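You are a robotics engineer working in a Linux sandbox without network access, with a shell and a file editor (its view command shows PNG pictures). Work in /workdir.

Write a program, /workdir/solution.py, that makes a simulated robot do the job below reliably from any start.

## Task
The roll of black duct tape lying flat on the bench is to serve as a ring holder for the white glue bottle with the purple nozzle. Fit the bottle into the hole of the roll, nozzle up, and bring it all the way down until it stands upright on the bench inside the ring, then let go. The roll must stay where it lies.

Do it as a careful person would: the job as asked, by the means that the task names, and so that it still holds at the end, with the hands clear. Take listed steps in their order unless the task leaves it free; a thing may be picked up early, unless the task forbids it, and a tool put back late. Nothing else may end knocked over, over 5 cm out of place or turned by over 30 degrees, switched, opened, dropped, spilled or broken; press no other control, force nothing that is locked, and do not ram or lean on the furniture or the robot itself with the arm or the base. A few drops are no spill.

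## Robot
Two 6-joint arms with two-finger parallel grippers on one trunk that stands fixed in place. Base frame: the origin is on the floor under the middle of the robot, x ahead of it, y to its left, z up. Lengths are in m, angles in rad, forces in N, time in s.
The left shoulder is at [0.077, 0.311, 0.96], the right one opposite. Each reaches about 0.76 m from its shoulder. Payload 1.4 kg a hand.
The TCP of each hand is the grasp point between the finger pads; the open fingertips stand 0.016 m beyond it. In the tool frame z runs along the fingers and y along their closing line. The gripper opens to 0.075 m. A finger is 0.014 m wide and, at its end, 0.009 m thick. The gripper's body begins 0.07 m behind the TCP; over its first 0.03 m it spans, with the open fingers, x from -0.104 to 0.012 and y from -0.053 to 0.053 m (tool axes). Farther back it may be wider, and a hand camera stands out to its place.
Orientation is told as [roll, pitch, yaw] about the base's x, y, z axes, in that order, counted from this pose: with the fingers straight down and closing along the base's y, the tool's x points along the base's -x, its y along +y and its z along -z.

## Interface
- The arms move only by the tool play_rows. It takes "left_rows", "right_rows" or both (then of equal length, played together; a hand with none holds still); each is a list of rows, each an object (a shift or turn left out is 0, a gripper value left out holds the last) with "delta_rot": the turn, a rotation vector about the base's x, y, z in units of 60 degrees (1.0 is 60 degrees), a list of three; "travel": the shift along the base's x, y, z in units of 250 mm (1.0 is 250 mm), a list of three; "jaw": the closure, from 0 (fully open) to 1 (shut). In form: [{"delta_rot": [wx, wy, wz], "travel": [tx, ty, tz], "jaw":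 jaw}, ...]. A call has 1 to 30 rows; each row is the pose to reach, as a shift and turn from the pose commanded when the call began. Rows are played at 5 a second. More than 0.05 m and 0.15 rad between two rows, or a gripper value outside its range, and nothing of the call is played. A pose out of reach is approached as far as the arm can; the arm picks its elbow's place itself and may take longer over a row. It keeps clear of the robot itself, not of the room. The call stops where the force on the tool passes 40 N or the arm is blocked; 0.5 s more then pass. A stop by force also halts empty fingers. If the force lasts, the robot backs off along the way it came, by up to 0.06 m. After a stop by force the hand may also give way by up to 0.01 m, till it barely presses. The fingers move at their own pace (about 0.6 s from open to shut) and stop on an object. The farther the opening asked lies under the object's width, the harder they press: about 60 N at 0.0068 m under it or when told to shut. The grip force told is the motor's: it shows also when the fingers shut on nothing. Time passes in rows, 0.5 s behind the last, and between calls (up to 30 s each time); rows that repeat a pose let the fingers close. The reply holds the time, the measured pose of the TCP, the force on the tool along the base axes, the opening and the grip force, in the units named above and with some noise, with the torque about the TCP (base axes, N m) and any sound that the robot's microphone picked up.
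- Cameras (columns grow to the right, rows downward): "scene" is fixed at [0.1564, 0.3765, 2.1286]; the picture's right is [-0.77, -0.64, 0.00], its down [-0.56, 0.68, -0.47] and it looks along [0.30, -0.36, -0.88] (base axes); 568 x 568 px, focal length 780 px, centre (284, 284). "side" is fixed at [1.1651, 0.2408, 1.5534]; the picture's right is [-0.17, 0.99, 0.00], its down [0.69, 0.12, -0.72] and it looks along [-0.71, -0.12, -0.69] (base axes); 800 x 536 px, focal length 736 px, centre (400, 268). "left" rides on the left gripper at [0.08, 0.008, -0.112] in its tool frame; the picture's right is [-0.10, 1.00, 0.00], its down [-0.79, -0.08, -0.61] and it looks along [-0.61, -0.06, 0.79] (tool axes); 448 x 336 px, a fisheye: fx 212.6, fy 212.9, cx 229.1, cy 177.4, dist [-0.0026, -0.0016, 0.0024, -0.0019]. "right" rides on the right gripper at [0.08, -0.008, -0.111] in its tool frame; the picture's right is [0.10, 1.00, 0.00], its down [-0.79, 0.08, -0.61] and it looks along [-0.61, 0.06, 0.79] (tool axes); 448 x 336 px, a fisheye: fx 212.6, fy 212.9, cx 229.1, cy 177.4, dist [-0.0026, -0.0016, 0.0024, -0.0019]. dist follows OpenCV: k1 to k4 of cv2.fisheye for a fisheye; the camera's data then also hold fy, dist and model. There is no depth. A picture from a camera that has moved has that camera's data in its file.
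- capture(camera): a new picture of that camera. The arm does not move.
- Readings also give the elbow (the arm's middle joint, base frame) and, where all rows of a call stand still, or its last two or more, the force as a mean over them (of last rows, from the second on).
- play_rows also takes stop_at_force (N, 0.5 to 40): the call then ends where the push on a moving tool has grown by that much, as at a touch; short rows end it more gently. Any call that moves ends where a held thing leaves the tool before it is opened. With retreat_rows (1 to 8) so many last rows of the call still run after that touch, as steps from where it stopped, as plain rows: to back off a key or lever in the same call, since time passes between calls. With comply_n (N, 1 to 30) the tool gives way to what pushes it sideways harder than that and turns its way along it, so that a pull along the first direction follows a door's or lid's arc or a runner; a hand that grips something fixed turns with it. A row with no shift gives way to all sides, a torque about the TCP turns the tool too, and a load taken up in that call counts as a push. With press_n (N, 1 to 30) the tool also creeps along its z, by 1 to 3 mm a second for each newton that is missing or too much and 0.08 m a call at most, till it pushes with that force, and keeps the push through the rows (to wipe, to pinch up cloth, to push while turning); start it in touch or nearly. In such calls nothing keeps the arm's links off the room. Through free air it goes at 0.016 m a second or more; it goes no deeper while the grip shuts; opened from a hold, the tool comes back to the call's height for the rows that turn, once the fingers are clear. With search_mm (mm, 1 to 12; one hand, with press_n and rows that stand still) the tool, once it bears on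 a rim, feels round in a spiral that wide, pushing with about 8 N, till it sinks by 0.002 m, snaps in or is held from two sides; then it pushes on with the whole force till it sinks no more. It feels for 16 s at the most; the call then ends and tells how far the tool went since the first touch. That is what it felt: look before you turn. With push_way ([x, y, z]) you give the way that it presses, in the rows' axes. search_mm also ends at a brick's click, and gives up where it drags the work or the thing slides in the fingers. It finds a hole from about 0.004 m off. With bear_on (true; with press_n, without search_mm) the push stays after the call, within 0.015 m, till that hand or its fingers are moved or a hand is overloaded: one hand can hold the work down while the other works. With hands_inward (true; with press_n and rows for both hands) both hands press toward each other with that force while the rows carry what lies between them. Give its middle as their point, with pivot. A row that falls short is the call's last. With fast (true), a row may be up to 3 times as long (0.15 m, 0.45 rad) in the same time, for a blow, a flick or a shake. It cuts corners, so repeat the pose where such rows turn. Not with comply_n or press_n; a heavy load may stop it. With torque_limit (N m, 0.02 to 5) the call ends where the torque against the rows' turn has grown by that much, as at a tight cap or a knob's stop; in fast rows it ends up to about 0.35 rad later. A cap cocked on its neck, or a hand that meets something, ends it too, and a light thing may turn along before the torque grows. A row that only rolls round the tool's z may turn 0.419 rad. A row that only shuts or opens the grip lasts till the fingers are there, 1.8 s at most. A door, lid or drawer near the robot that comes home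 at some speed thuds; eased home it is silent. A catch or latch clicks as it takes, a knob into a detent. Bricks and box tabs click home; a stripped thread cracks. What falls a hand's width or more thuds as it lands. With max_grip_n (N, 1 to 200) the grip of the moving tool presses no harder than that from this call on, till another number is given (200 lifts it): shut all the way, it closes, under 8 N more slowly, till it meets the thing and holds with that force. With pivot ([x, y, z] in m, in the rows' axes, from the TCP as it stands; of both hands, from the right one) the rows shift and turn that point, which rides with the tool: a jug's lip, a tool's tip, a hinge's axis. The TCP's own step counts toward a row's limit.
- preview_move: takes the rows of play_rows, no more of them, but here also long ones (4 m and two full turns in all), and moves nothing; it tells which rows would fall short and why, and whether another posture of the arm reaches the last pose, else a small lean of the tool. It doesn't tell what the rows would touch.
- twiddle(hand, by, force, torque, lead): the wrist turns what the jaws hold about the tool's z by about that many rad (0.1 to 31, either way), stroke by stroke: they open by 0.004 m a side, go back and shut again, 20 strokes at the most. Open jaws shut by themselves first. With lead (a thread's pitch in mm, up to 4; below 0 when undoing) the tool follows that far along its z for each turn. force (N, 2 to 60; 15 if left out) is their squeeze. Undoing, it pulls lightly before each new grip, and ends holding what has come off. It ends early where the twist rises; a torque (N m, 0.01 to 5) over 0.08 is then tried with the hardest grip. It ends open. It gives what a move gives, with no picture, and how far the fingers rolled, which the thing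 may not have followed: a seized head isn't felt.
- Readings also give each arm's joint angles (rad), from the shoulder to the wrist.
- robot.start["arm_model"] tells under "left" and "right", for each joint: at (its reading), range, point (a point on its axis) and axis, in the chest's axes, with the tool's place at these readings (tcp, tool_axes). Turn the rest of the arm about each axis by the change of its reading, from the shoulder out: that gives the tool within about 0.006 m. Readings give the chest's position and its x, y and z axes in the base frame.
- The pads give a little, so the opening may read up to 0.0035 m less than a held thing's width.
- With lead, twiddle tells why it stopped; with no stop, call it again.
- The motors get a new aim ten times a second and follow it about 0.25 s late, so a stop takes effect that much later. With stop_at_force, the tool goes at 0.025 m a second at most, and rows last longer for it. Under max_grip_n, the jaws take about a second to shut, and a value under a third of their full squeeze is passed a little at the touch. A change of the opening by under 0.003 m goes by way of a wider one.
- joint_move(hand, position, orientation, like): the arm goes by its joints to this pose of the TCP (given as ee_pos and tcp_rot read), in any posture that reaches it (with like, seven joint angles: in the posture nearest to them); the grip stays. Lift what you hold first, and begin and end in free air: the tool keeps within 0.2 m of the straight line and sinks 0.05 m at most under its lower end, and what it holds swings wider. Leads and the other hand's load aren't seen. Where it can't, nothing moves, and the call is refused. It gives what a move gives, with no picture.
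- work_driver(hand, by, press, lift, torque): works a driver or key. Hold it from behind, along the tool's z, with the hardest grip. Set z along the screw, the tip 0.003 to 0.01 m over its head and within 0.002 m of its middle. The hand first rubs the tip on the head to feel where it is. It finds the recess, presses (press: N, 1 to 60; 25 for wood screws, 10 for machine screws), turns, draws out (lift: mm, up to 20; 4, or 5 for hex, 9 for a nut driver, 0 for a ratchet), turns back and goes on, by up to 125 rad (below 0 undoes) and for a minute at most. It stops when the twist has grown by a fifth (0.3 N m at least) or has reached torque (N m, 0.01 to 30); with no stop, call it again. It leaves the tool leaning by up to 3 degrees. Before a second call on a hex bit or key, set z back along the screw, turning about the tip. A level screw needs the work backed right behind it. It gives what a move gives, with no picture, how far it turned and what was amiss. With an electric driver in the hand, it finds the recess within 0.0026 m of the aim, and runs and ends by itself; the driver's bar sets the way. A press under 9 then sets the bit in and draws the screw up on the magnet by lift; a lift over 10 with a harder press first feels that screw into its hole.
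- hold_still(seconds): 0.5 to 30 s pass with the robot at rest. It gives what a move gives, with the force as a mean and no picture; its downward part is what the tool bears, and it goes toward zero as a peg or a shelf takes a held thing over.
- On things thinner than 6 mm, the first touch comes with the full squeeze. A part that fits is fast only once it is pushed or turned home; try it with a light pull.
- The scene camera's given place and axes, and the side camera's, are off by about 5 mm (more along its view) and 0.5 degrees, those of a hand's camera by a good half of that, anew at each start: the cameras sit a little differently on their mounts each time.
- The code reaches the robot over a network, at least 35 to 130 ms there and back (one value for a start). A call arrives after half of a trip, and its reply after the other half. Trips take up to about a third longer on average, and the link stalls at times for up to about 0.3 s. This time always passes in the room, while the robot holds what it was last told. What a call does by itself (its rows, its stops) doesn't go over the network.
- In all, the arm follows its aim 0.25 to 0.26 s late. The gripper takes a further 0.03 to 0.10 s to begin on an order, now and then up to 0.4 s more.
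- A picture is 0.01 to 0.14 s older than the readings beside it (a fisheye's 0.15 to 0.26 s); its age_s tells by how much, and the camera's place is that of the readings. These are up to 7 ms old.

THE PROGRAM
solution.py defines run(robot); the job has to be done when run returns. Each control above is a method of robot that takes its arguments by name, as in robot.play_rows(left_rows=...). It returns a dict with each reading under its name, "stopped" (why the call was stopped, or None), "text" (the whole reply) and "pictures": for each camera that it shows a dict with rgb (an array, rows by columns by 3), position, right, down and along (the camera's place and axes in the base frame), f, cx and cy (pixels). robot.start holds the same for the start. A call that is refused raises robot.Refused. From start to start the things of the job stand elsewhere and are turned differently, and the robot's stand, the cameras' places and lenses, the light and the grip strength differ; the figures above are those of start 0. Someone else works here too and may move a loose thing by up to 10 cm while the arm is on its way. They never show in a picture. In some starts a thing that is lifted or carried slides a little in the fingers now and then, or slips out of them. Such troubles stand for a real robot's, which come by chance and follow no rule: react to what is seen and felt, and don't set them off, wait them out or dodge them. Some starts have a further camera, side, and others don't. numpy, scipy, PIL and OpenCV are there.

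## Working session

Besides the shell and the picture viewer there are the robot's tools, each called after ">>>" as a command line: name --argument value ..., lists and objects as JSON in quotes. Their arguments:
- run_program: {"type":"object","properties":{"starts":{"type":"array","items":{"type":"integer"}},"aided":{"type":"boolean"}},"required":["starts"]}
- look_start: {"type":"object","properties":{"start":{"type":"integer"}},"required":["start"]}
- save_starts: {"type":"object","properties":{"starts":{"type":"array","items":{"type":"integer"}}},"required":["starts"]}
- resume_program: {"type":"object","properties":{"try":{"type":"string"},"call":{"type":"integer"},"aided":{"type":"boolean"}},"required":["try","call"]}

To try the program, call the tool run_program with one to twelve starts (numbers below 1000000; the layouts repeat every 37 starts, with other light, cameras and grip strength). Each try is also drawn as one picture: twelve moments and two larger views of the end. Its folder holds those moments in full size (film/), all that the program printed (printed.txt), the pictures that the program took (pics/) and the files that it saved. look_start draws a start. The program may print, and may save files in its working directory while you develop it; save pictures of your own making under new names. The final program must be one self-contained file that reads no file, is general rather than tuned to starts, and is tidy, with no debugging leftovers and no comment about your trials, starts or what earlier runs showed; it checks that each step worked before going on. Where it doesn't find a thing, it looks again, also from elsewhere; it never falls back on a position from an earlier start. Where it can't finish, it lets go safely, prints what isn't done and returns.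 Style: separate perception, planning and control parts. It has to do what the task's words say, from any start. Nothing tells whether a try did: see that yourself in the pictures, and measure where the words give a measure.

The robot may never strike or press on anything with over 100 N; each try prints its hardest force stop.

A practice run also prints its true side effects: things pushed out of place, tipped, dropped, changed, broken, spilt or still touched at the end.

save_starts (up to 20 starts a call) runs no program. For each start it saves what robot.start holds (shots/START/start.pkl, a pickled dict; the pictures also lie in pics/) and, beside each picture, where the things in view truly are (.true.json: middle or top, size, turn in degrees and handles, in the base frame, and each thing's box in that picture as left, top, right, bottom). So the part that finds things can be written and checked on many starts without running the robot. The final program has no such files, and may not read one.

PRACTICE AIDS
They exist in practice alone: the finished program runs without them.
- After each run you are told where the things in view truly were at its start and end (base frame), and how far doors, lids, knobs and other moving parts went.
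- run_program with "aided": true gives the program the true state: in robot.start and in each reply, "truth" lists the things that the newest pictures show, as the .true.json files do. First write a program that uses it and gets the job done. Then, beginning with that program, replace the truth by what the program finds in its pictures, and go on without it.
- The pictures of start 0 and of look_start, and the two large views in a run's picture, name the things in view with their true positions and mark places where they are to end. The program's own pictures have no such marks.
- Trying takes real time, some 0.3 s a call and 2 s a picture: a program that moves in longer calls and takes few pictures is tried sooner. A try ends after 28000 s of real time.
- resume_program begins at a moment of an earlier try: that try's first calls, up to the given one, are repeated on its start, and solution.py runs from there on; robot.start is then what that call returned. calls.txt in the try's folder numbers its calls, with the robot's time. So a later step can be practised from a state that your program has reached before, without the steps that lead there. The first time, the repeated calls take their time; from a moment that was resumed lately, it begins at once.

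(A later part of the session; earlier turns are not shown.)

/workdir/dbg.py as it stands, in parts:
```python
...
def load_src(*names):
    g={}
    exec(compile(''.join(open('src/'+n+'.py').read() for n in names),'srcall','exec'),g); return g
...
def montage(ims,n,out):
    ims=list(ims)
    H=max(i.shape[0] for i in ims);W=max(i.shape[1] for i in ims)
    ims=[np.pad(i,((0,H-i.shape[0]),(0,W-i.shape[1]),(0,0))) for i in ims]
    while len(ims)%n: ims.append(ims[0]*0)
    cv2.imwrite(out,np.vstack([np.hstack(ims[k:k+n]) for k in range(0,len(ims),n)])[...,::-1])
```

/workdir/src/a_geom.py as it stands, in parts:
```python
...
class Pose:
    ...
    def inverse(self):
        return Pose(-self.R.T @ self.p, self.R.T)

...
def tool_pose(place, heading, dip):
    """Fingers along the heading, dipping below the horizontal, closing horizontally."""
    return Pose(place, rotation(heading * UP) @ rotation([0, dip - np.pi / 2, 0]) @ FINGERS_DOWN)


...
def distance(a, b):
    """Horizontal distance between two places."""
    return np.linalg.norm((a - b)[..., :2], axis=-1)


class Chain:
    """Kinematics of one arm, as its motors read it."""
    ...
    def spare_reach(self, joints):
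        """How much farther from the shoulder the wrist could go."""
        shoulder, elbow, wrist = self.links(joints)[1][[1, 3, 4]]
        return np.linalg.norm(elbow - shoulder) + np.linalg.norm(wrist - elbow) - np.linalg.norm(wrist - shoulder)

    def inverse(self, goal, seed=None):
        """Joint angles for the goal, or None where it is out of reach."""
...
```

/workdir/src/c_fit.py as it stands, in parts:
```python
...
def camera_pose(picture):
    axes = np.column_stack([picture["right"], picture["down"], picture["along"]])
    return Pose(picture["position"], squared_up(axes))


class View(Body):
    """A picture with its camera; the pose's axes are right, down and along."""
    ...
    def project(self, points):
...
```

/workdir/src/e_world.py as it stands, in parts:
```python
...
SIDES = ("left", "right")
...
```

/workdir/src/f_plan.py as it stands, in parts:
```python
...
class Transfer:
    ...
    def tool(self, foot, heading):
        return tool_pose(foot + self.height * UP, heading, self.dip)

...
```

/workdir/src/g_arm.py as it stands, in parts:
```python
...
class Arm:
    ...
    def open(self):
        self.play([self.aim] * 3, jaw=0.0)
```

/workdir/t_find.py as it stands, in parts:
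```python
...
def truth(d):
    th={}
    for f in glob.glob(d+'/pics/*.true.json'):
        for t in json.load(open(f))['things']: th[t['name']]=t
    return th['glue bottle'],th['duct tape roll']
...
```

View /workdir/runs/030_start30/film.png

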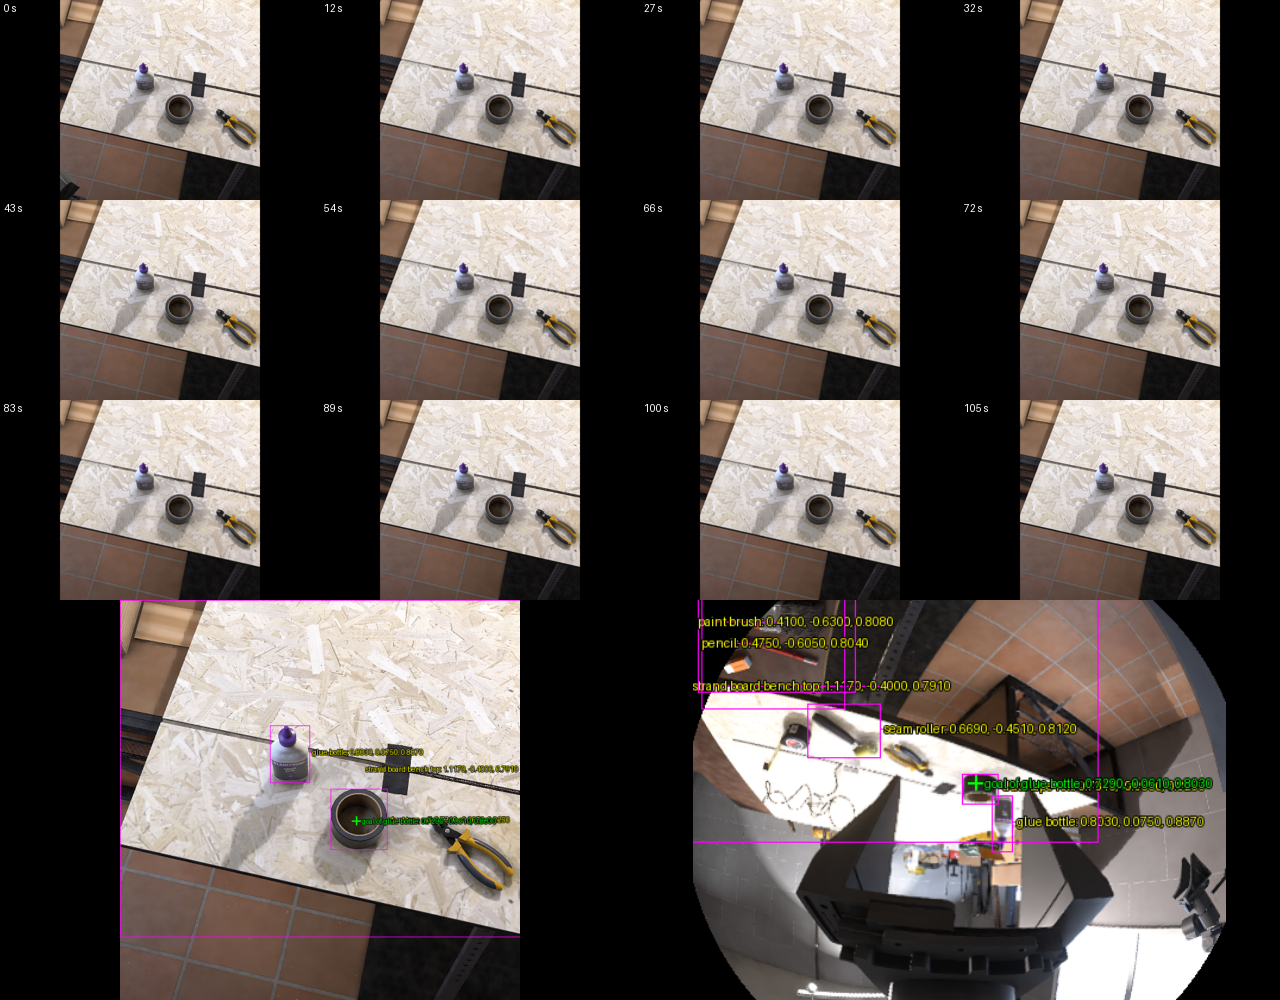

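View /workdir/runs/030_start36/film.png

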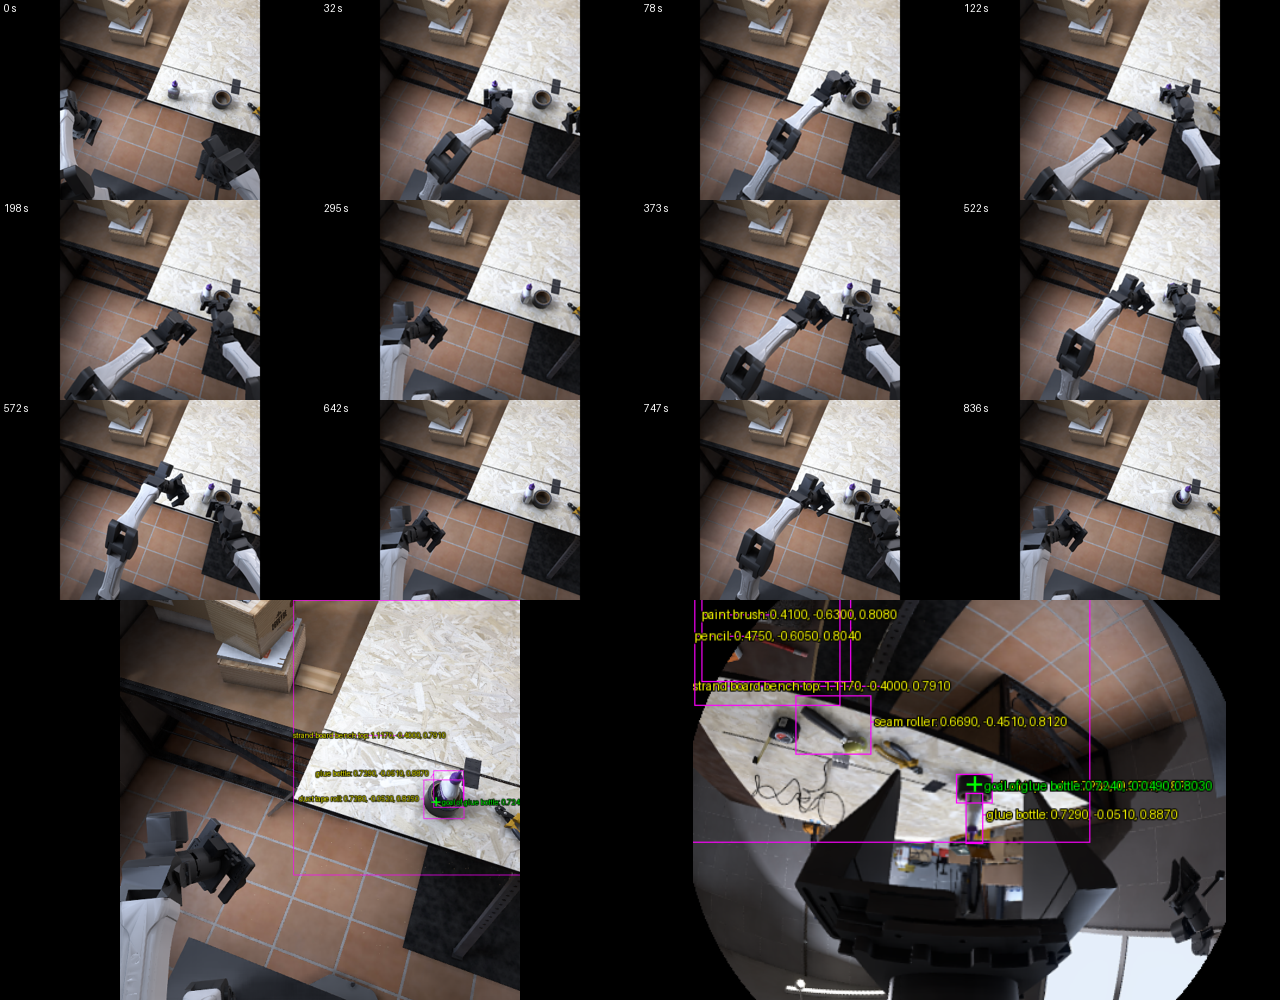

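```bash
cd /workdir && cp -r src old/src_v5 && cp solution.py old/solution_v5.py && cat src/z_debug.py && cat t_plan.py && ls shots | tr '\n' ' ' && ls runs/030_start36 && cat runs/030_start36/calls.txt | cut -c1-150 | head -60
```

```text
# ---- debug tail (not part of the final program)
import pickle, time as _time
_D = dict(plays=[], looks=[], truth={}, t=0.0, pics={}, f=None)
def _say(*a):
    print(f"{_D['t']:6.1f}", *a, file=_D['f'], flush=True)
class _Spy:
    def __init__(self, r):
        self.r, self.start, self.Refused = r, r.start, r.Refused; self.note(r.start)
    def note(self, x):
        for t in x.get('truth', []) or []: _D['truth'][t['name']] = t
        _D['t'] = x.get('t', _D['t']); _D['pics'].update(x.get('pictures') or {})
        if 'left_wrist_force' in x: _D['reply'] = x
        if x.get('heard'): _say('HEARD', x['heard'])
        return x
    def __getattr__(self, n):
        return lambda **k: self.note(getattr(self.r, n)(**k))
def _state(w):
    P = lambda p: (p.p, p.R)
    return dict(hands={s: (P(h.carrier.pose), P(h.local), P(h.mount), h.doubt, h.shape.opening) for s, h in w.hands.items()},
                bottle=P(w.bottle.pose), roll=P(w.roll.pose), held=[s for s, h in w.hands.items() if w.bottle.carrier is h])
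def _tr():
    b, r = _D['truth'].get('glue bottle'), _D['truth'].get('duct tape roll')
    return b, r
_look, _confirm = World.look, World.confirm
def _c(self, views):
    ag = []
    for v in views:
        for t in self.things:
            s = Edges(v, t, self.scenery).support(); ag.append(f"{s.sum() / (len(s) + 10):.2f}/{len(s)}")
    b, r = _tr(); e = ''
    if b and r:
        c = self.bottle.pose.apply(0.0875 * UP) - self.roll.pose.apply(0.025 * UP)
        e = f"err {np.round(1000 * (c - (np.array(b['centre']) - r['centre'])), 1)} yaw {np.degrees(wrap(self.bottle.pose.yaw - np.radians(b['yaw']))):.0f} tilt {np.degrees(self.bottle.pose.tilt):.1f}/{b['tilt']}"
    ch = ''
    for s, h in self.hands.items():
        d = h.local.minus(Pose(*_D['before']['hands'][s][1])); ch += f" {s[0]}:d{h.doubt:.2f} {1000 * np.linalg.norm(d[:3]):.1f}mm {np.degrees(np.linalg.norm(d[3:])):.1f}"
    _say(f"look{len(_D['looks'])}", ' '.join(ag), 'off', np.round(1000 * (self.bottle.pose.p - self.roll.pose.p), 1), e, ch)
    _confirm(self, views)
def _l(self, *a, **k):
    _D['before'] = _state(self)
    try:
        return _look(self, *a, **k)
    finally:
        _D['looks'].append(dict(before=_D['before'], after=_state(self), args=(a, k), pics={s: _D['pics'][s] for s in SIDES}, truth=_tr(), t=_D['t']))
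World.look, World.confirm = _l, _c
_fm, _find = World.follow_moves, find
def find(view, shape, scenery):
    r = _find(view, shape, scenery); _D.setdefault('finds', []).append((shape is BOTTLE, r)); return r
def _f(self):
    _D['finds'] = []; old = [t.pose.p for t in self.things]
    m = _fm(self)
    _say('follow_moves', m, [('b' if b else 'r', r and round(1000 * distance(r.p, old[0 if b else 1]), 1)) for b, r in _D['finds']])
    return m
World.follow_moves = _f
def _wrap(name):
    f = getattr(Job, name)
    def g(self, *a, **k):
        x = ''
        if name == 'do_transfer':
            T = a[0]; x = f"{T.side} h{T.height} dip{np.degrees(T.dip):.0f} {np.degrees(T.heading):.0f}>{np.degrees(T.last_heading):.0f}"
            print(x)
        _say(name, x)
        try:
            return f(self, *a, **k)
        except Setback as e:
            _say(' !', name, e); raise
        finally:
            b, r = _tr()
            if name in ('pick_up', 'set_down', 'release', 'put_down_safely', 'find_things') and b and r: _say('   true', b['centre'], b['yaw'], b['tilt'], r['centre'], 'op', [a.opening for a in self.arms.values()])
    setattr(Job, name, g)
for _n in ('find_things', 'inspect', 'do_transfer', 'pick_up', 'insert', 'set_down', 'release', 'let_go', 'put_down_safely'): _wrap(_n)
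_play = Arm.play
def _p(self, aims, jaw=None, **o):
    j0, a0 = self.joints.copy(), np.array(self.aim)
    try:
        return _play(self, aims, jaw, **o)
    finally:
        r = _D['reply']
        _D['plays'].append(dict(t=_D['t'], side=self.side, j0=j0, a0=a0, aims=np.array(aims), j=self.joints.copy(), load=self.load, turning=np.sign(np.array(aims[-2]) - aims[-1]) if len(aims) > 1 else 0 * self.joints, known=self.aim_is_known, tr=_tr(), hand=self.hand.pose.p,
            jaw=jaw, lead=_D.get('lead'), opening=self.opening, F=r[self.side + '_wrist_force'], T=r[self.side + '_ft_torque'], stopped=r['stopped'], text=r['text'], raw=r[self.side + '_joint angles'], ff=r[self.side + '_finger_force']))
Arm.play = _p
def run(robot):
    np.set_printoptions(suppress=True)
    _D['f'] = open('trace.txt', 'w')
    spy = _Spy(robot)
    if NO_SIDE: spy.start = dict(robot.start, pictures={k: v for k, v in robot.start['pictures'].items() if k != 'side'})
    scenario(robot)
    try:
        Job(spy).run()
    finally:
        pickle.dump(_D['looks'], open('looks.pkl', 'wb')); pickle.dump((_D['plays'], {k: v for k, v in robot.start.items() if k != 'pictures'}), open('plays.pkl', 'wb'))
_anchor = Arm.anchor
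def _a(self):
    p0 = self.hand.pose.p; t0 = _D['t']
    try:
        _anchor(self)
    finally:
        _say('anchor', self.side, 'load', self.load, 'moved', np.round(1000 * (self.hand.pose.p - p0), 1), 'dt', round(_D['t'] - t0, 1), _D['reply']['stopped'])
Arm.anchor = _a
_rest = Arm.resting_aim
def _r(self, j):
    a = _rest(self, j); h = self.chain.forward(j) @ self.hand.local
    _D['lead'] = [round(float(np.linalg.norm(h.minus(self.chain.forward(x))[3:])), 3) for x in (j - self.sag(j), a)]
    return a
Arm.resting_aim = _r
def scenario(robot):
    rng = np.random.default_rng(int(robot.start['pictures']['scene']['rgb'].sum()))
    if SCENARIO == 'moved':
        what = rng.choice(['bottle', 'roll', 'roll']); when = rng.choice([0, 0, 1, 2] if what == 'bottle' else [0, 1, 3, 4, 5, 6, 7])
        shift = rng.uniform(0.012, 0.1) * level(rng.uniform(0, 6.28)); state = dict(done=False)
        print('SCENARIO', what, when, np.round(shift, 3))
        def fake(w):
            if not state['done']:
                state['done'] = True; b = getattr(w, what); b.pose = b.pose.moved(shift); _say('FAKE MOVE', what, shift)
        sv, lk = World.survey, World.look
        def survey(self, c):
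            r = sv(self, c)
            if when == 0: fake(self)
            return r
        def look(self, s):
            if len(_D['looks']) == when: fake(self)
            return lk(self, s)
        World.survey, World.look = survey, look
    if SCENARIO == 'blind':
        ini = World.__init__
        def init(self, r): ini(self, r); self.fixed_cameras = []
        World.__init__ = init
    if SCENARIO == 'side':
        ini = World.__init__
        def init(self, r): ini(self, r); print(self.fixed_cameras); self.fixed_cameras = self.fixed_cameras[1:]
        World.__init__ = init
    if SCENARIO == 'drop':
        share = rng.uniform(0.1, 0.95); state = dict(armed=False, done=False, n=0); print('SCENARIO drop', round(share, 2))
        ins = Job.insert
        def insert(self, *a):
            state['armed'] = not state['done']; return ins(self, *a)
        Job.insert = insert
        def play_rows(self, **k):
            if state['armed']:
                state['n'] += 1
                if state['n'] == 2:
                    state.update(armed=False, done=True); rows = k.get('left_rows') or k['right_rows']; i = int(share * (len(rows) - 3))
                    for j, row in enumerate(rows):
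                        if j >= i: row['jaw'] = 0.25 if j < i + 2 else 1.0
                    _say('FAKE DROP row', i, len(rows))
            return self.note(self.r.play_rows(**k))
        _Spy.play_rows = play_rows
SCENARIO = None
NO_SIDE = False
from t_find import *
globals().update(load_src('a_geom','b_shapes','c_fit','d_find','e_world','f_plan'))
from multiprocessing import Pool
class R: pass
def one(k):
    d=f'shots/{k}'; s=pickle.load(open(d+'/start.pkl','rb')); b,r=truth(d); out=f'{k:2d}'
    rob=R(); rob.start=s; W=World(rob); P=Planner(s,W); t=time.time()
    W.bottle.pose=upright([*b['centre'][:2],.8],np.radians(b['yaw'])); W.roll.pose=upright([*r['centre'][:2],.8])
    D=np.degrees
    try:
      for i in range(3):
        T=P.next_transfer(); B=W.bottle.pose; o=other(T.side)
        poses=T.approach(B)+P.carrying_poses(T,B.p)
        w=P.watch_pose(o,poses); n1=len(P.route(o,w)); W.hands[o].carrier.pose=w
        n2=len(P.route(T.side,poses[0])); W.hands[T.side].carrier.pose=poses[-1]
        out+=f' | {T.side[0]} {"body" if T.height<.1 else "cap"} dip{D(T.dip):.0f} h{D(T.heading):.0f}>{D(T.last_heading):.0f} sk{D(wrap(T.heading-B.yaw,np.pi)):.0f} c{T.cost:.1f} w({distance(w.p,W.roll.pose.p):.2f},{D(w.heading):.0f}) r{n1}{n2}'
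        if P.goes_into_ring(T):
            W.bottle.pose=upright(P.beside_roll(B.p),T.last_heading); w=P.watch_pose(o,poses[4:]); n=len(P.route(o,w))
            out+=f' w({distance(w.p,W.roll.pose.p):.2f},{D(w.heading):.0f}) r{n}'; break
        out+=f' d{distance(T.place,B.p):.2f}'
        W.bottle.pose=upright(T.place,B.yaw+T.last_heading-T.heading)
    except Setback as e: out+=' SETBACK '+str(e)
    return out+f' {time.time()-t:.0f}s'
if __name__=='__main__':
    print('\n'.join(Pool(2).map(one,range(28))))
0 1 10 11 12 13 14 15 16 17 18 19 2 20 21 22 23 24 25 26 27 3 4 5 6 7 8 9 calls.txt
film
film.png
pics
printed.txt
solution.py
1 0.1 s capture
2 8.8 s joint_move
3 13.8 s play_rows
4 14.7 s joint_move
5 20.8 s play_rows
6 22.6 s play_rows
7 22.7 s capture
8 25.7 s capture
9 25.8 s capture
10 31.6 s play_rows
11 31.7 s capture
12 31.8 s capture
13 36.7 s play_rows
14 36.8 s capture
15 36.9 s capture
16 39.6 s play_rows
17 42.6 s play_rows
18 45.5 s play_rows
19 45.5 s capture
20 45.6 s capture
21 48.8 s play_rows
22 51.0 s play_rows
23 53.3 s play_rows
24 55.5 s play_rows
25 55.6 s capture
26 55.7 s capture
27 58.7 s play_rows
28 60.9 s play_rows
29 62.7 s play_rows
30 64.5 s play_rows
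31 66.3 s play_rows
32 66.5 s capture
33 66.5 s capture
34 69.7 s play_rows
35 71.5 s play_rows
36 73.7 s play_rows
37 75.5 s play_rows
38 77.6 s play_rows
39 77.7 s capture
40 77.8 s capture
41 81.9 s play_rows
42 83.1 s play_rows
43 83.2 s capture
44 83.3 s capture
45 85.9 s play_rows
46 91.9 s play_rows
47 94.3 s play_rows
48 94.5 s capture
49 94.6 s capture
50 101.2 s play_rows
51 105.9 s play_rows
52 106.0 s capture
53 109.3 s capture
54 109.4 s capture
55 114.9 s play_rows
56 115.0 s capture
57 115.2 s capture
58 122.3 s play_rows
59 124.2 s play_rows
60 124.2 s capture
```

>>> save_starts --starts '[28,29,30,31,32,33,34,35,36]'

```text
shots/28: start.pkl, pics/000_scene.true.json, pics/000_right.true.json, pics/000_left.true.json, pics/000_side.true.json
shots/29: start.pkl, pics/000_scene.true.json, pics/000_right.true.json, pics/000_left.true.json, pics/000_side.true.json
shots/30: start.pkl, pics/000_scene.true.json, pics/000_right.true.json, pics/000_left.true.json, pics/000_side.true.json
shots/31: start.pkl, pics/000_scene.true.json, pics/000_right.true.json, pics/000_left.true.json, pics/000_side.true.json
shots/32: start.pkl, pics/000_scene.true.json, pics/000_right.true.json, pics/000_left.true.json, pics/000_side.true.json
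shots/33: start.pkl, pics/000_scene.true.json, pics/000_right.true.json, pics/000_left.true.json, pics/000_side.true.json
shots/34: start.pkl, pics/000_scene.true.json, pics/000_right.true.json, pics/000_left.true.json, pics/000_side.true.json
shots/35: start.pkl, pics/000_scene.true.json, pics/000_right.true.json, pics/000_left.true.json, pics/000_side.true.json
shots/36: start.pkl, pics/000_scene.true.json, pics/000_right.true.json, pics/000_left.true.json, pics/000_side.true.json
```

```bash
cd /workdir && cat t_find.py | head -40; cat reach.py; cat edit.py; cat build.sh
```

```text
from dbg import *
import time,sys
globals().update(load_src('a_geom','b_shapes','c_fit','d_find'))
def truth(d):
    th={}
    for f in glob.glob(d+'/pics/*.true.json'):
        for t in json.load(open(f))['things']: th[t['name']]=t
    return th['glue bottle'],th['duct tape roll']
if __name__=='__main__':
  for k in range(28):
    d=f'shots/{k}'; s=pickle.load(open(d+'/start.pkl','rb')); b,r=truth(d); out=f'{k:2d}'
    for cam in('scene','side'):
        v=View(s['pictures'][cam]); t=time.time()
        for sh,tr in((BOTTLE,b),(ROLL,r)):
            P=likely_places(v,sh); e=[np.linalg.norm(p[:2]-tr['centre'][:2]) for p in P]
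            i=int(np.argmin(e)); out+=f' | {i} {e[i]*1000:3.0f}'
    print(out,round(time.time()-t,1))
from base import *
s=pickle.load(open('shots/0/start.pkl','rb'))
k=Kin(s,'right')
print(k.fk(s['right_joint angles']),read_pose(s,'right'))
for z in (0.89,0.94,1.0):
  for dip in (0,10,20,30,40,50,60,90):
    best=None
    for r in np.arange(0.4,0.8,0.005):
        q,e=k.ik(np.array([0.06+r,-0.3,z]),tool_rot(0,np.radians(dip)))
        if e<1e-3:
            if best is None: lo=r
            best=(r,q)
    print(z,dip,round(lo,3),round(best[0],3),np.round(best[1],2))
def sub(path, old, new, count=1):
    path='/workdir/src/'+path if '/' not in path else path
    s=open(path).read()
    assert s.count(old)>=1, (path, old)
    if count==1: assert s.count(old)==1, (path, old, s.count(old))
    open(path,'w').write(s.replace(old,new))
def between(path, first, last, new):
    path='/workdir/src/'+path if '/' not in path else path
    s=open(path).read(); a=s.index(first); b=s.index(last,a+1) if last else len(s)
    open(path,'w').write(s[:a]+new+s[b:])
#!/bin/bash
cd /workdir
cat src/{a_geom,b_shapes,c_fit,d_find,e_world,f_plan,g_arm,h_job}.py > solution.py
[ "$1" = dbg ] && cat src/z_debug.py >> solution.py
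python -c "import ast;ast.parse(open('solution.py').read())" && wc -l solution.py
```

```bash
cd /workdir && cat dbg.py | head -40; cat > t_reach.py <<'E'
from t_find import *
globals().update(load_src('a_geom','b_shapes','c_fit','d_find','e_world','f_plan'))
for k in range(37):
    d=f'shots/{k}'; s=pickle.load(open(d+'/start.pkl','rb')); b,r=truth(d)
    C={x:Chain(s,x) for x in SIDES}
    B=np.array(b['centre']);R=np.array(r['centre'])
    print(k,np.round(B[:2],3),b['yaw'],np.round(R[:2],3),'b',[round(float(distance(B,C[x].root)),3) for x in SIDES],'r',[round(float(distance(R,C[x].root)),3) for x in SIDES], np.round(C['left'].root,3), s['chest position'])
s=pickle.load(open('shots/30/start.pkl','rb')); c=Chain(s,'left')
print(np.round(c.points,4)); print(np.round(c.axes,3)); print(c.limits); print(c.tool.p)
for z in (0.884,0.896,0.941,0.953,0.956,1.013):
  out=f'{z}'
  for dip in (-0.3,-0.1,0,0.09,0.18,0.26,0.35,0.44,0.54,0.7):
    best=None;j=None
    for r in np.arange(0.5,0.85,0.002):
        j=c.inverse(tool_pose([c.root[0]+r,c.root[1],z],0,dip),j)
        if j is None: break
        best=r,c.spare_reach(j)
    out+=f' {dip}:{best[0]:.3f}' if best else ' -'
  print(out)
E
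python t_reach.py
```

```text
import pickle, numpy as np, cv2, glob, json
np.set_printoptions(precision=4,suppress=True,linewidth=200)
def load_src(*names):
    g={}
    exec(compile(''.join(open('src/'+n+'.py').read() for n in names),'srcall','exec'),g); return g
def thing(r,name):
    for t in r['truth']:
        if t['name']==name: return t
COL=[(0,255,0),(255,255,0),(255,0,0),(0,255,255)]
def draw(view,edges,sc=3,size=None,pad=15,label=''):
    im=cv2.resize(view.rgb,None,fx=sc,fy=sc,interpolation=cv2.INTER_CUBIC)
    P=[]
    for e in edges:
        for p,k in zip(e.pixels,e.kinds):
            cv2.circle(im,tuple(np.round((p+0.5)*sc-0.5).astype(int)),1 if sc>2 else 0,COL[k],-1); P.append(p)
    if size and P:
        P=np.array(P); lo=np.maximum((P.min(0)-pad)*sc,0).astype(int); hi=((P.max(0)+pad)*sc).astype(int)
        im=im[lo[1]:hi[1],lo[0]:hi[0]]
    if size:
        f=min(size[0]/im.shape[1],size[1]/im.shape[0]); im=cv2.resize(im,None,fx=f,fy=f,interpolation=cv2.INTER_AREA)[:size[1],:size[0]]
    if view.fisheye: im=im[::-1,::-1]
    im=np.ascontiguousarray(im)
    if size: im=np.pad(im,((0,size[1]-im.shape[0]),(0,size[0]-im.shape[1]),(0,0)))
    cv2.putText(im,label,(3,14),0,0.45,(255,128,0),1)
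    return im
def montage(ims,n,out):
    ims=list(ims)
    H=max(i.shape[0] for i in ims);W=max(i.shape[1] for i in ims)
    ims=[np.pad(i,((0,H-i.shape[0]),(0,W-i.shape[1]),(0,0))) for i in ims]
    while len(ims)%n: ims.append(ims[0]*0)
    cv2.imwrite(out,np.vstack([np.hstack(ims[k:k+n]) for k in range(0,len(ims),n)])[...,::-1])
0 [0.666 0.082] 83.0 [ 0.706 -0.068] b [0.644, 0.716] r [0.743, 0.686] [0.06  0.3   0.919] [-0.0, -0.0, 0.96]
1 [ 0.749 -0.083] -173.0 [ 0.627 -0.107] b [0.788, 0.722] r [0.698, 0.599] [0.06  0.3   0.919] [0.0001, 0.0, 0.96]
2 [0.553 0.183] -98.0 [ 0.557 -0.04 ] b [0.507, 0.69] r [0.602, 0.561] [0.06  0.3   0.919] [-0.0, -0.0, 0.9598]
3 [0.631 0.09 ] 99.0 [ 0.679 -0.06 ] b [0.608, 0.692] r [0.716, 0.664] [0.06  0.3   0.919] [-0.0, -0.0001, 0.9599]
4 [0.56 0.21] -110.0 [ 0.594 -0.08 ] b [0.508, 0.714] r [0.655, 0.578] [0.06  0.3   0.919] [-0.0, 0.0, 0.9599]
5 [ 0.543 -0.026] -17.0 [ 0.585 -0.141] b [0.583, 0.555] r [0.686, 0.549] [0.06  0.3   0.919] [-0.0, 0.0, 0.9601]
6 [0.71  0.019] 110.0 [ 0.641 -0.101] b [0.708, 0.724] r [0.706, 0.614] [0.06  0.3   0.919] [-0.0, -0.0001, 0.96]
7 [0.678 0.126] 24.0 [ 0.56  -0.031] b [0.642, 0.751] r [0.6, 0.568] [0.06  0.3   0.919] [-0.0, -0.0, 0.9599]
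8 [0.591 0.166] 100.0 [ 0.631 -0.062] b [0.548, 0.707] r [0.676, 0.619] [0.06  0.3   0.919] [-0.0001, -0.0001, 0.9601]
9 [0.686 0.209] 156.0 [ 0.683 -0.109] b [0.633, 0.807] r [0.745, 0.652] [0.06  0.3   0.919] [-0.0001, 0.0001, 0.96]
10 [0.575 0.25 ] 24.0 [ 0.604 -0.043] b [0.517, 0.754] r [0.643, 0.602] [0.06  0.3   0.919] [-0.0001, -0.0001, 0.96]
11 [0.706 0.178] 12.0 [ 0.627 -0.013] b [0.657, 0.804] r [0.648, 0.636] [0.06  0.3   0.919] [-0.0001, -0.0001, 0.96]
12 [ 0.614 -0.019] -120.0 [ 0.655 -0.142] b [0.639, 0.621] r [0.741, 0.616] [0.06  0.3   0.919] [0.0001, 0.0001, 0.96]
13 [0.75  0.158] -122.0 [ 0.703 -0.151] b [0.704, 0.828] r [0.785, 0.66] [0.06  0.3   0.919] [0.0001, 0.0, 0.9602]
14 [ 0.639 -0.025] -55.0 [ 0.638 -0.149] b [0.664, 0.641] r [0.732, 0.597] [0.06  0.3   0.919] [-0.0, 0.0001, 0.9601]
15 [0.629 0.122] -65.0 [ 0.648 -0.068] b [0.596, 0.709] r [0.694, 0.632] [0.06  0.3   0.919] [-0.0002, 0.0, 0.9599]
16 [0.615 0.118] -168.0 [ 0.594 -0.043] b [0.584, 0.695] r [0.635, 0.593] [0.06  0.3   0.919] [0.0, -0.0001, 0.96]
17 [0.704 0.145] 87.0 [ 0.642 -0.052] b [0.662, 0.783] r [0.68, 0.633] [0.06  0.3   0.919] [-0.0, -0.0001, 0.96]
18 [0.612 0.143] -7.0 [ 0.647 -0.029] b [0.574, 0.708] r [0.673, 0.646] [0.06  0.3   0.919] [0.0001, 0.0002, 0.9602]
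19 [0.582 0.086] -56.0 [ 0.6   -0.094] b [0.564, 0.649] r [0.668, 0.578] [0.06  0.3   0.919] [0.0, -0.0001, 0.9602]
20 [0.553 0.118] -63.0 [ 0.593 -0.067] b [0.525, 0.646] r [0.647, 0.582] [0.06  0.3   0.919] [0.0001, -0.0001, 0.9599]
21 [0.623 0.141] -156.0 [ 0.683 -0.059] b [0.585, 0.715] r [0.719, 0.668] [0.06  0.3   0.919] [-0.0, 0.0001, 0.96]
22 [0.65  0.193] -91.0 [ 0.615 -0.088] b [0.6, 0.769] r [0.677, 0.594] [0.06  0.3   0.919] [-0.0001, -0.0001, 0.96]
23 [0.68  0.024] -29.0 [ 0.655 -0.099] b [0.679, 0.7] r [0.716, 0.628] [0.06  0.3   0.919] [-0.0001, -0.0, 0.96]
24 [0.653 0.151] 22.0 [ 0.653 -0.15 ] b [0.611, 0.745] r [0.744, 0.612] [0.06  0.3   0.919] [0.0, 0.0001, 0.9601]
25 [0.63  0.067] -15.0 [ 0.669 -0.072] b [0.616, 0.678] r [0.714, 0.65] [0.06  0.3   0.919] [0.0, 0.0001, 0.96]
26 [0.62  0.055] 155.0 [ 0.595 -0.086] b [0.611, 0.663] r [0.659, 0.576] [0.06  0.3   0.919] [0.0003, -0.0001, 0.96]
27 [0.586 0.121] 24.0 [ 0.605 -0.053] b [0.555, 0.674] r [0.649, 0.598] [0.06  0.3   0.919] [0.0001, 0.0, 0.9599]
28 [0.616 0.055] 176.0 [ 0.667 -0.097] b [0.607, 0.66] r [0.725, 0.64] [0.06  0.3   0.919] [0.0002, -0.0001, 0.9601]
29 [0.614 0.009] -152.0 [ 0.606 -0.161] b [0.626, 0.634] r [0.714, 0.564] [0.06  0.3   0.919] [0.0, -0.0001, 0.9601]
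30 [0.803 0.075] -75.0 [ 0.731 -0.065] b [0.776, 0.832] r [0.764, 0.711] [0.06  0.3   0.919] [0.0, 0.0001, 0.9599]
31 [0.74  0.048] 134.0 [ 0.681 -0.104] b [0.725, 0.764] r [0.741, 0.651] [0.06  0.3   0.919] [-0.0, 0.0, 0.9599]
32 [0.589 0.066] -124.0 [ 0.635 -0.108] b [0.578, 0.643] r [0.705, 0.606] [0.06  0.3   0.919] [-0.0, 0.0, 0.9601]
33 [0.723 0.09 ] 8.0 [ 0.68  -0.068] b [0.695, 0.769] r [0.721, 0.662] [0.06  0.3   0.919] [-0.0, -0.0, 0.9601]
34 [0.75  0.214] -15.0 [ 0.665 -0.017] b [0.695, 0.86] r [0.683, 0.668] [0.06  0.3   0.919] [0.0001, -0.0, 0.96]
35 [0.643 0.143] 46.0 [ 0.581 -0.119] b [0.604, 0.732] r [0.669, 0.552] [0.06  0.3   0.919] [-0.0, -0.0001, 0.96]
36 [0.667 0.211] -88.0 [ 0.726 -0.052] b [0.613, 0.794] r [0.753, 0.711] [0.06  0.3   0.919] [-0.0, -0.0, 0.96]
[[0.0601 0.3001 0.919 ]
 [0.078  0.2912 0.9599]
 [0.078  0.2912 0.9599]
 [0.109  0.2759 1.2216]
 [0.3344 0.1643 1.2415]
 [0.3699 0.1468 1.1676]
 [0.3346 0.1644 1.1322]]
[[ 0.     0.    -1.   ]
 [ 0.443  0.896  0.   ]
 [ 0.     0.     0.   ]
 [ 0.443  0.896  0.   ]
 [ 0.443  0.896  0.   ]
 [ 0.896 -0.443  0.002]
 [-0.004 -0.004  1.   ]]
[[-2.5831  3.0194]
 [-1.5359  2.0595]
 [ 0.      0.    ]
 [ 0.0349  3.0543]
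 [-1.5359  1.5359]
 [ 0.0349  3.1067]
 [-2.0595  2.0595]]
[0.2912 0.165  1.001 ]
0.884 - - 0:0.774 0.09:0.770 0.18:0.764 0.26:0.756 0.35:0.744 0.44:0.730 0.54:0.712 0.7:0.678
0.896 - - 0:0.776 0.09:0.770 0.18:0.764 0.26:0.754 0.35:0.742 0.44:0.728 0.54:0.710 0.7:0.676
0.941 - -0.1:0.778 0:0.776 0.09:0.768 0.18:0.760 0.26:0.750 0.35:0.736 0.44:0.720 0.54:0.698 0.7:0.662
0.953 - -0.1:0.778 0:0.774 0.09:0.768 0.18:0.758 0.26:0.748 0.35:0.732 0.44:0.716 0.54:0.696 0.7:0.658
0.956 - -0.1:0.778 0:0.774 0.09:0.768 0.18:0.758 0.26:0.746 0.35:0.732 0.44:0.716 0.54:0.694 0.7:0.656
1.013 - -0.1:0.774 0:0.766 0.09:0.756 0.18:0.744 0.26:0.732 0.35:0.714 0.44:0.696 0.54:0.672 0.7:0.630
```

```bash
cd /workdir && sed -i 's/range(28)/range(37)/' t_plan.py && python t_plan.py; python - <<'E'
import json,glob
for k in range(37):
    for t in json.load(open(f'shots/{k}/pics/000_scene.true.json'))['things']:
        if 'bench' in t['name']: print(k,{a:t[a] for a in t if a not in('name','box')})
E
```

```text
 0 | l cap dip15 h10>-44 sk-73 c6.1 w(0.18,40) r11 d0.06 | r body dip20 h28>20 sk-1 c1.0 w(0.30,-40) r11 w(0.34,-30) r1 4s
 1 | r cap dip15 h17>19 sk10 c15.5 w(0.18,-60) r11 w(0.18,-60) r1 2s
 2 | r body dip20 h64>38 sk-18 c2.5 w(0.26,-30) r12 w(0.26,-40) r1 1s
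 3 | l body dip20 h-70>-30 sk11 c5.0 w(0.18,50) r11 w(0.18,50) r1 3s
 4 | l cap dip25 h-0>-27 sk-70 c3.7 w(0.18,50) r11 d0.06 | r body dip25 h41>22 sk-2 c0.1 w(0.38,-50) r11 w(0.26,-50) r1 6s
 5 | l body dip20 h-24>-40 sk-7 c0.7 w(0.18,40) r11 w(0.18,40) r1 1s
 6 | l cap dip5 h-43>-3 sk27 c8.1 w(0.18,60) r11 d0.00 | l body dip20 h-23>-35 sk7 c2.5 w(0.18,40) r11 w(0.18,40) r1 2s
 7 | l body dip25 h14>-24 sk-10 c1.0 w(0.18,50) r11 w(0.18,50) r1 1s
 8 | l body dip25 h-64>-32 sk16 c2.6 w(0.18,40) r11 w(0.18,40) r1 1s
 9 | l cap dip15 h-48>-6 sk-24 c7.1 w(0.18,60) r11 d0.22 | r body dip20 h25>17 sk7 c0.6 w(0.30,-40) r11 w(0.30,-40) r1 6s
10 | l body dip25 h14>-22 sk-10 c0.7 w(0.18,50) r11 w(0.18,50) r1 1s
11 | l body dip25 h9>-19 sk-3 c0.4 w(0.18,50) r11 w(0.18,50) r1 1s
12 | r body dip25 h57>25 sk-3 c0.8 w(0.30,-40) r11 w(0.34,-20) r1 1s
13 | l cap dip5 h8>-28 sk-50 c8.5 w(0.18,40) r11 d0.21 | r body dip20 h21>13 sk-1 c1.1 w(0.30,-50) r11 w(0.30,-50) r1 4s
14 | r cap dip25 h15>35 sk70 c5.7 w(0.30,-60) r11 d0.00 | r body dip20 h-15>5 sk20 c3.3 w(0.42,-60) r11 w(0.34,-40) r1 3s
15 | l body dip20 h-57>-32 sk8 c1.8 w(0.18,40) r11 w(0.18,40) r1 1s
16 | l body dip25 h2>-23 sk-10 c0.6 w(0.18,50) r11 w(0.18,50) r1 1s
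17 | l cap dip25 h6>-43 sk-81 c6.1 w(0.18,40) r11 d0.11 | r body dip20 h29>23 sk-8 c1.1 w(0.26,-50) r11 w(0.26,-50) r1 4s
18 | l body dip25 h-6>-29 sk1 c0.2 w(0.18,50) r11 w(0.18,50) r1 1s
19 | l body dip25 h-52>-36 sk4 c0.6 w(0.18,40) r11 w(0.18,40) r1 1s
20 | l body dip25 h-50>-35 sk13 c1.0 w(0.18,40) r11 w(0.18,40) r1 1s
21 | r body dip20 h38>21 sk14 c3.3 w(0.38,-50) r11 w(0.30,-40) r1 5s
22 | l cap dip25 h10>-47 sk-79 c5.0 w(0.18,30) r11 d0.18 | r body dip25 h29>21 sk-4 c0.0 w(0.26,-50) r11 w(0.26,-50) r1 5s
23 | l body dip20 h-24>-34 sk5 c3.1 w(0.18,40) r11 w(0.18,40) r1 2s
24 | l cap dip25 h-24>-17 sk-46 c4.0 w(0.18,50) r11 d0.15 | r body dip25 h27>14 sk-2 c0.0 w(0.30,-60) r11 w(0.34,-40) r1 6s
25 | l body dip20 h-22>-31 sk-7 c2.6 w(0.18,40) r11 w(0.18,40) r1 1s
26 | l body dip25 h-24>-36 sk1 c0.0 w(0.18,40) r11 w(0.18,40) r1 1s
27 | r body dip25 h29>24 sk5 c0.2 w(0.34,-50) r11 w(0.30,-30) r1 1s
28 | r body dip20 h3>19 sk7 c1.2 w(0.42,-50) r11 w(0.34,-30) r1 1s
29 | r body dip25 h29>14 sk1 c0.0 w(0.30,-60) r11 w(0.30,-40) r1 1s
30 SETBACK no arm can take the bottle to the roll 3s
31 | l cap dip5 h-20>-33 sk26 c16.3 w(0.18,40) r11 w(0.18,40) r1 2s
32 | r body dip25 h55>28 sk-1 c0.4 w(0.30,-40) r12 w(0.30,-30) r1 1s
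33 | l body dip20 h-8>-31 sk-16 c5.3 w(0.18,40) r11 w(0.18,40) r1 3s
34 | l body dip20 h-7>-28 sk8 c0.8 w(0.18,50) r11 w(0.18,50) r1 1s
35 | l body dip25 h35>-29 sk-11 c2.8 w(0.18,40) r11 w(0.18,40) r1 1s
36 | l cap dip5 h-8>-28 sk80 c18.3 w(0.18,50) r11 w(0.18,50) r1 4s
0 {'centre': [1.067, -0.45, 0.791], 'size': [1.5, 1.874, 0.018], 'yaw': -90.0, 'tilt': 0, 'foot_top_z': [0.782, 0.8]}
1 {'centre': [1.067, -0.45, 0.791], 'size': [1.5, 1.874, 0.018], 'yaw': -90.0, 'tilt': 0, 'foot_top_z': [0.782, 0.8]}
2 {'centre': [1.017, -0.35, 0.791], 'size': [1.5, 1.874, 0.018], 'yaw': -90.0, 'tilt': 0, 'foot_top_z': [0.782, 0.8]}
3 {'centre': [1.117, -0.4, 0.791], 'size': [1.5, 1.874, 0.018], 'yaw': -90.0, 'tilt': 0, 'foot_top_z': [0.782, 0.8]}
4 {'centre': [1.017, -0.4, 0.791], 'size': [1.5, 1.874, 0.018], 'yaw': -90.0, 'tilt': 0, 'foot_top_z': [0.782, 0.8]}
5 {'centre': [1.017, -0.45, 0.791], 'size': [1.5, 1.874, 0.018], 'yaw': -90.0, 'tilt': 0, 'foot_top_z': [0.782, 0.8]}
6 {'centre': [1.067, -0.4, 0.791], 'size': [1.5, 1.874, 0.018], 'yaw': -90.0, 'tilt': 0, 'foot_top_z': [0.782, 0.8]}
7 {'centre': [1.017, -0.4, 0.791], 'size': [1.5, 1.874, 0.018], 'yaw': -90.0, 'tilt': 0, 'foot_top_z': [0.782, 0.8]}
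8 {'centre': [1.067, -0.4, 0.791], 'size': [1.5, 1.874, 0.018], 'yaw': -90.0, 'tilt': 0, 'foot_top_z': [0.782, 0.8]}
9 {'centre': [1.067, -0.4, 0.791], 'size': [1.5, 1.874, 0.018], 'yaw': -90.0, 'tilt': 0, 'foot_top_z': [0.782, 0.8]}
10 {'centre': [1.017, -0.35, 0.791], 'size': [1.5, 1.874, 0.018], 'yaw': -90.0, 'tilt': 0, 'foot_top_z': [0.782, 0.8]}
11 {'centre': [1.067, -0.35, 0.791], 'size': [1.5, 1.874, 0.018], 'yaw': -90.0, 'tilt': 0, 'foot_top_z': [0.782, 0.8]}
12 {'centre': [1.067, -0.45, 0.791], 'size': [1.5, 1.874, 0.018], 'yaw': -90.0, 'tilt': 0, 'foot_top_z': [0.782, 0.8]}
13 {'centre': [1.117, -0.45, 0.791], 'size': [1.5, 1.874, 0.018], 'yaw': -90.0, 'tilt': 0, 'foot_top_z': [0.782, 0.8]}
14 {'centre': [1.067, -0.45, 0.791], 'size': [1.5, 1.874, 0.018], 'yaw': -90.0, 'tilt': 0, 'foot_top_z': [0.782, 0.8]}
15 {'centre': [1.117, -0.4, 0.791], 'size': [1.5, 1.874, 0.018], 'yaw': -90.0, 'tilt': 0, 'foot_top_z': [0.782, 0.8]}
16 {'centre': [1.017, -0.35, 0.791], 'size': [1.5, 1.874, 0.018], 'yaw': -90.0, 'tilt': 0, 'foot_top_z': [0.782, 0.8]}
17 {'centre': [1.067, -0.4, 0.791], 'size': [1.5, 1.874, 0.018], 'yaw': -90.0, 'tilt': 0, 'foot_top_z': [0.782, 0.8]}
18 {'centre': [1.067, -0.35, 0.791], 'size': [1.5, 1.874, 0.018], 'yaw': -90.0, 'tilt': 0, 'foot_top_z': [0.782, 0.8]}
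19 {'centre': [1.067, -0.4, 0.791], 'size': [1.5, 1.874, 0.018], 'yaw': -90.0, 'tilt': 0, 'foot_top_z': [0.782, 0.8]}
20 {'centre': [1.017, -0.4, 0.791], 'size': [1.5, 1.874, 0.018], 'yaw': -90.0, 'tilt': 0, 'foot_top_z': [0.782, 0.8]}
21 {'centre': [1.067, -0.4, 0.791], 'size': [1.5, 1.874, 0.018], 'yaw': -90.0, 'tilt': 0, 'foot_top_z': [0.782, 0.8]}
22 {'centre': [1.067, -0.4, 0.791], 'size': [1.5, 1.874, 0.018], 'yaw': -90.0, 'tilt': 0, 'foot_top_z': [0.782, 0.8]}
23 {'centre': [1.067, -0.45, 0.791], 'size': [1.5, 1.874, 0.018], 'yaw': -90.0, 'tilt': 0, 'foot_top_z': [0.782, 0.8]}
24 {'centre': [1.067, -0.45, 0.791], 'size': [1.5, 1.874, 0.018], 'yaw': -90.0, 'tilt': 0, 'foot_top_z': [0.782, 0.8]}
25 {'centre': [1.067, -0.4, 0.791], 'size': [1.5, 1.874, 0.018], 'yaw': -90.0, 'tilt': 0, 'foot_top_z': [0.782, 0.8]}
26 {'centre': [1.017, -0.4, 0.791], 'size': [1.5, 1.874, 0.018], 'yaw': -90.0, 'tilt': 0, 'foot_top_z': [0.782, 0.8]}
27 {'centre': [1.067, -0.4, 0.791], 'size': [1.5, 1.874, 0.018], 'yaw': -90.0, 'tilt': 0, 'foot_top_z': [0.782, 0.8]}
28 {'centre': [1.067, -0.45, 0.791], 'size': [1.5, 1.874, 0.018], 'yaw': -90.0, 'tilt': 0, 'foot_top_z': [0.782, 0.8]}
29 {'centre': [1.067, -0.45, 0.791], 'size': [1.5, 1.874, 0.018], 'yaw': -90.0, 'tilt': 0, 'foot_top_z': [0.782, 0.8]}
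30 {'centre': [1.117, -0.4, 0.791], 'size': [1.5, 1.874, 0.018], 'yaw': -90.0, 'tilt': 0, 'foot_top_z': [0.782, 0.8]}
31 {'centre': [1.067, -0.4, 0.791], 'size': [1.5, 1.874, 0.018], 'yaw': -90.0, 'tilt': 0, 'foot_top_z': [0.782, 0.8]}
32 {'centre': [1.067, -0.4, 0.791], 'size': [1.5, 1.874, 0.018], 'yaw': -90.0, 'tilt': 0, 'foot_top_z': [0.782, 0.8]}
33 {'centre': [1.067, -0.4, 0.791], 'size': [1.5, 1.874, 0.018], 'yaw': -90.0, 'tilt': 0, 'foot_top_z': [0.782, 0.8]}
34 {'centre': [1.067, -0.35, 0.791], 'size': [1.5, 1.874, 0.018], 'yaw': -90.0, 'tilt': 0, 'foot_top_z': [0.782, 0.8]}
35 {'centre': [1.017, -0.45, 0.791], 'size': [1.5, 1.874, 0.018], 'yaw': -90.0, 'tilt': 0, 'foot_top_z': [0.782, 0.8]}
36 {'centre': [1.117, -0.4, 0.791], 'size': [1.5, 1.874, 0.018], 'yaw': -90.0, 'tilt': 0, 'foot_top_z': [0.782, 0.8]}
```

```bash
cd /workdir && ./build.sh dbg
```

```text
1542 solution.py
```

>>> run_program --starts '[36,73]' --aided true

```text
start 36: the program ran to its end; ended at 249 s after 113 calls; force stops 0; side effects: none; picture: runs/032_start36/film.png
truly, at the start (base frame, m): glue bottle middle [0.667, 0.211, 0.887], turned -88.0 degrees; strand board bench top middle [1.117, -0.4, 0.791], turned -90.0 degrees; duct tape roll middle [0.726, -0.052, 0.825], turned -52.0 degrees
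truly, at the end (base frame, m): glue bottle middle [0.728, -0.051, 0.887], turned -155.0 degrees; strand board bench top middle [1.117, -0.4, 0.791], turned -90.0 degrees; duct tape roll middle [0.726, -0.052, 0.825], turned -52.0 degrees; oil dish middle [0.255, -0.575, 0.82], turned -90.0 degrees; paint brush middle [0.41, -0.63, 0.808], turned 94.0 degrees; pencil middle [0.475, -0.605, 0.804], turned -98.0 degrees; beeswax block middle [0.325, -0.69, 0.811], turned -78.0 degrees; seam roller middle [0.669, -0.451, 0.812], turned -122.0 degrees
truly, parts that move: pliers handle turns from 0 (shut) to 28 (open) degrees: 0 at the start, 0 to 0 on the way, 0 at the end; roller wheel turns from 0 (shut) to 360 (open) degrees: -0.2 at the start, -0.2 to -0.2 on the way, -0.2 at the end; tape release button slides from 0 (shut) to 3 (open) mm: -0 at the start, -0 to -0 on the way, -0 at the end
left h0.141 dip15 21>-42
Setback: the grip closed from 0.029 m to 0.011 m
left h0.141 dip15 6>-32
right h0.141 dip5 27>19
Done: the bottle stands upright on the bench inside the roll.

start 73: the program ran to its end; ended at 187 s after 79 calls; force stops 0; side effects: none; picture: runs/032_start73/film.png
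truly, at the start (base frame, m): glue bottle middle [0.667, 0.211, 0.887], turned -88.0 degrees; strand board bench top middle [1.117, -0.4, 0.791], turned -90.0 degrees; duct tape roll middle [0.726, -0.052, 0.825], turned -52.0 degrees
truly, at the end (base frame, m): glue bottle middle [0.727, -0.05, 0.887], turned -108.0 degrees; strand board bench top middle [1.117, -0.4, 0.791], turned -90.0 degrees; duct tape roll middle [0.726, -0.052, 0.825], turned -52.0 degrees; oil dish middle [0.255, -0.575, 0.82], turned -90.0 degrees; paint brush middle [0.41, -0.63, 0.808], turned 94.0 degrees; pencil middle [0.475, -0.605, 0.804], turned -98.0 degrees; beeswax block middle [0.325, -0.69, 0.811], turned -78.0 degrees; seam roller middle [0.669, -0.451, 0.812], turned -122.0 degrees; eraser middle [0.525, -0.68, 0.806], turned -65.0 degrees
truly, parts that move: pliers handle turns from 0 (shut) to 28 (open) degrees: 0 at the start, 0 to 0 on the way, 0 at the end; roller wheel turns from 0 (shut) to 360 (open) degrees: -0.2 at the start, -0.2 to -0.2 on the way, -0.2 at the end; tape release button slides from 0 (shut) to 3 (open) mm: -0 at the start, -0 to -0 on the way, -0 at the end
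left h0.141 dip5 -7>-27
Setback: the grip closed from 0.029 m to 0.000 m
left h0.141 dip5 -7>-27
Done: the bottle stands upright on the bench inside the roll.
```

```bash
cd /workdir && cat > t_rect.py <<'E'
from t_find import *
import sys
globals().update(load_src('a_geom','b_shapes','c_fit','d_find','e_world','f_plan'))
ims=[]
cam=sys.argv[1]
for k in list(range(0,37,2))+[15]:
    d=f'shots/{k}'; s=pickle.load(open(d+'/start.pkl','rb')); b,r=truth(d)
    p=s['pictures'][cam]; v=View(p,camera_pose(p))
    xs=np.arange(0.90,0.40,-0.002); ys=np.arange(0.30,-0.30,-0.0024)
    P=np.stack(np.broadcast_arrays(xs[:,None],ys[None,:],0.8),-1)
    im=cv2.remap(v.rgb,v.project(P).astype(np.float32),None,cv2.INTER_LINEAR)
    cv2.putText(im,str(k),(3,14),0,0.5,(0,0,255),1)
    for x in (0.5,0.6,0.7): cv2.line(im,(0,int((0.9-x)/0.002)),(12,int((0.9-x)/0.002)),(0,255,0),1)
    ims.append(im)
montage(ims,5,'v/rect.png')
E
python t_rect.py scene
```

```text
(no output)
```

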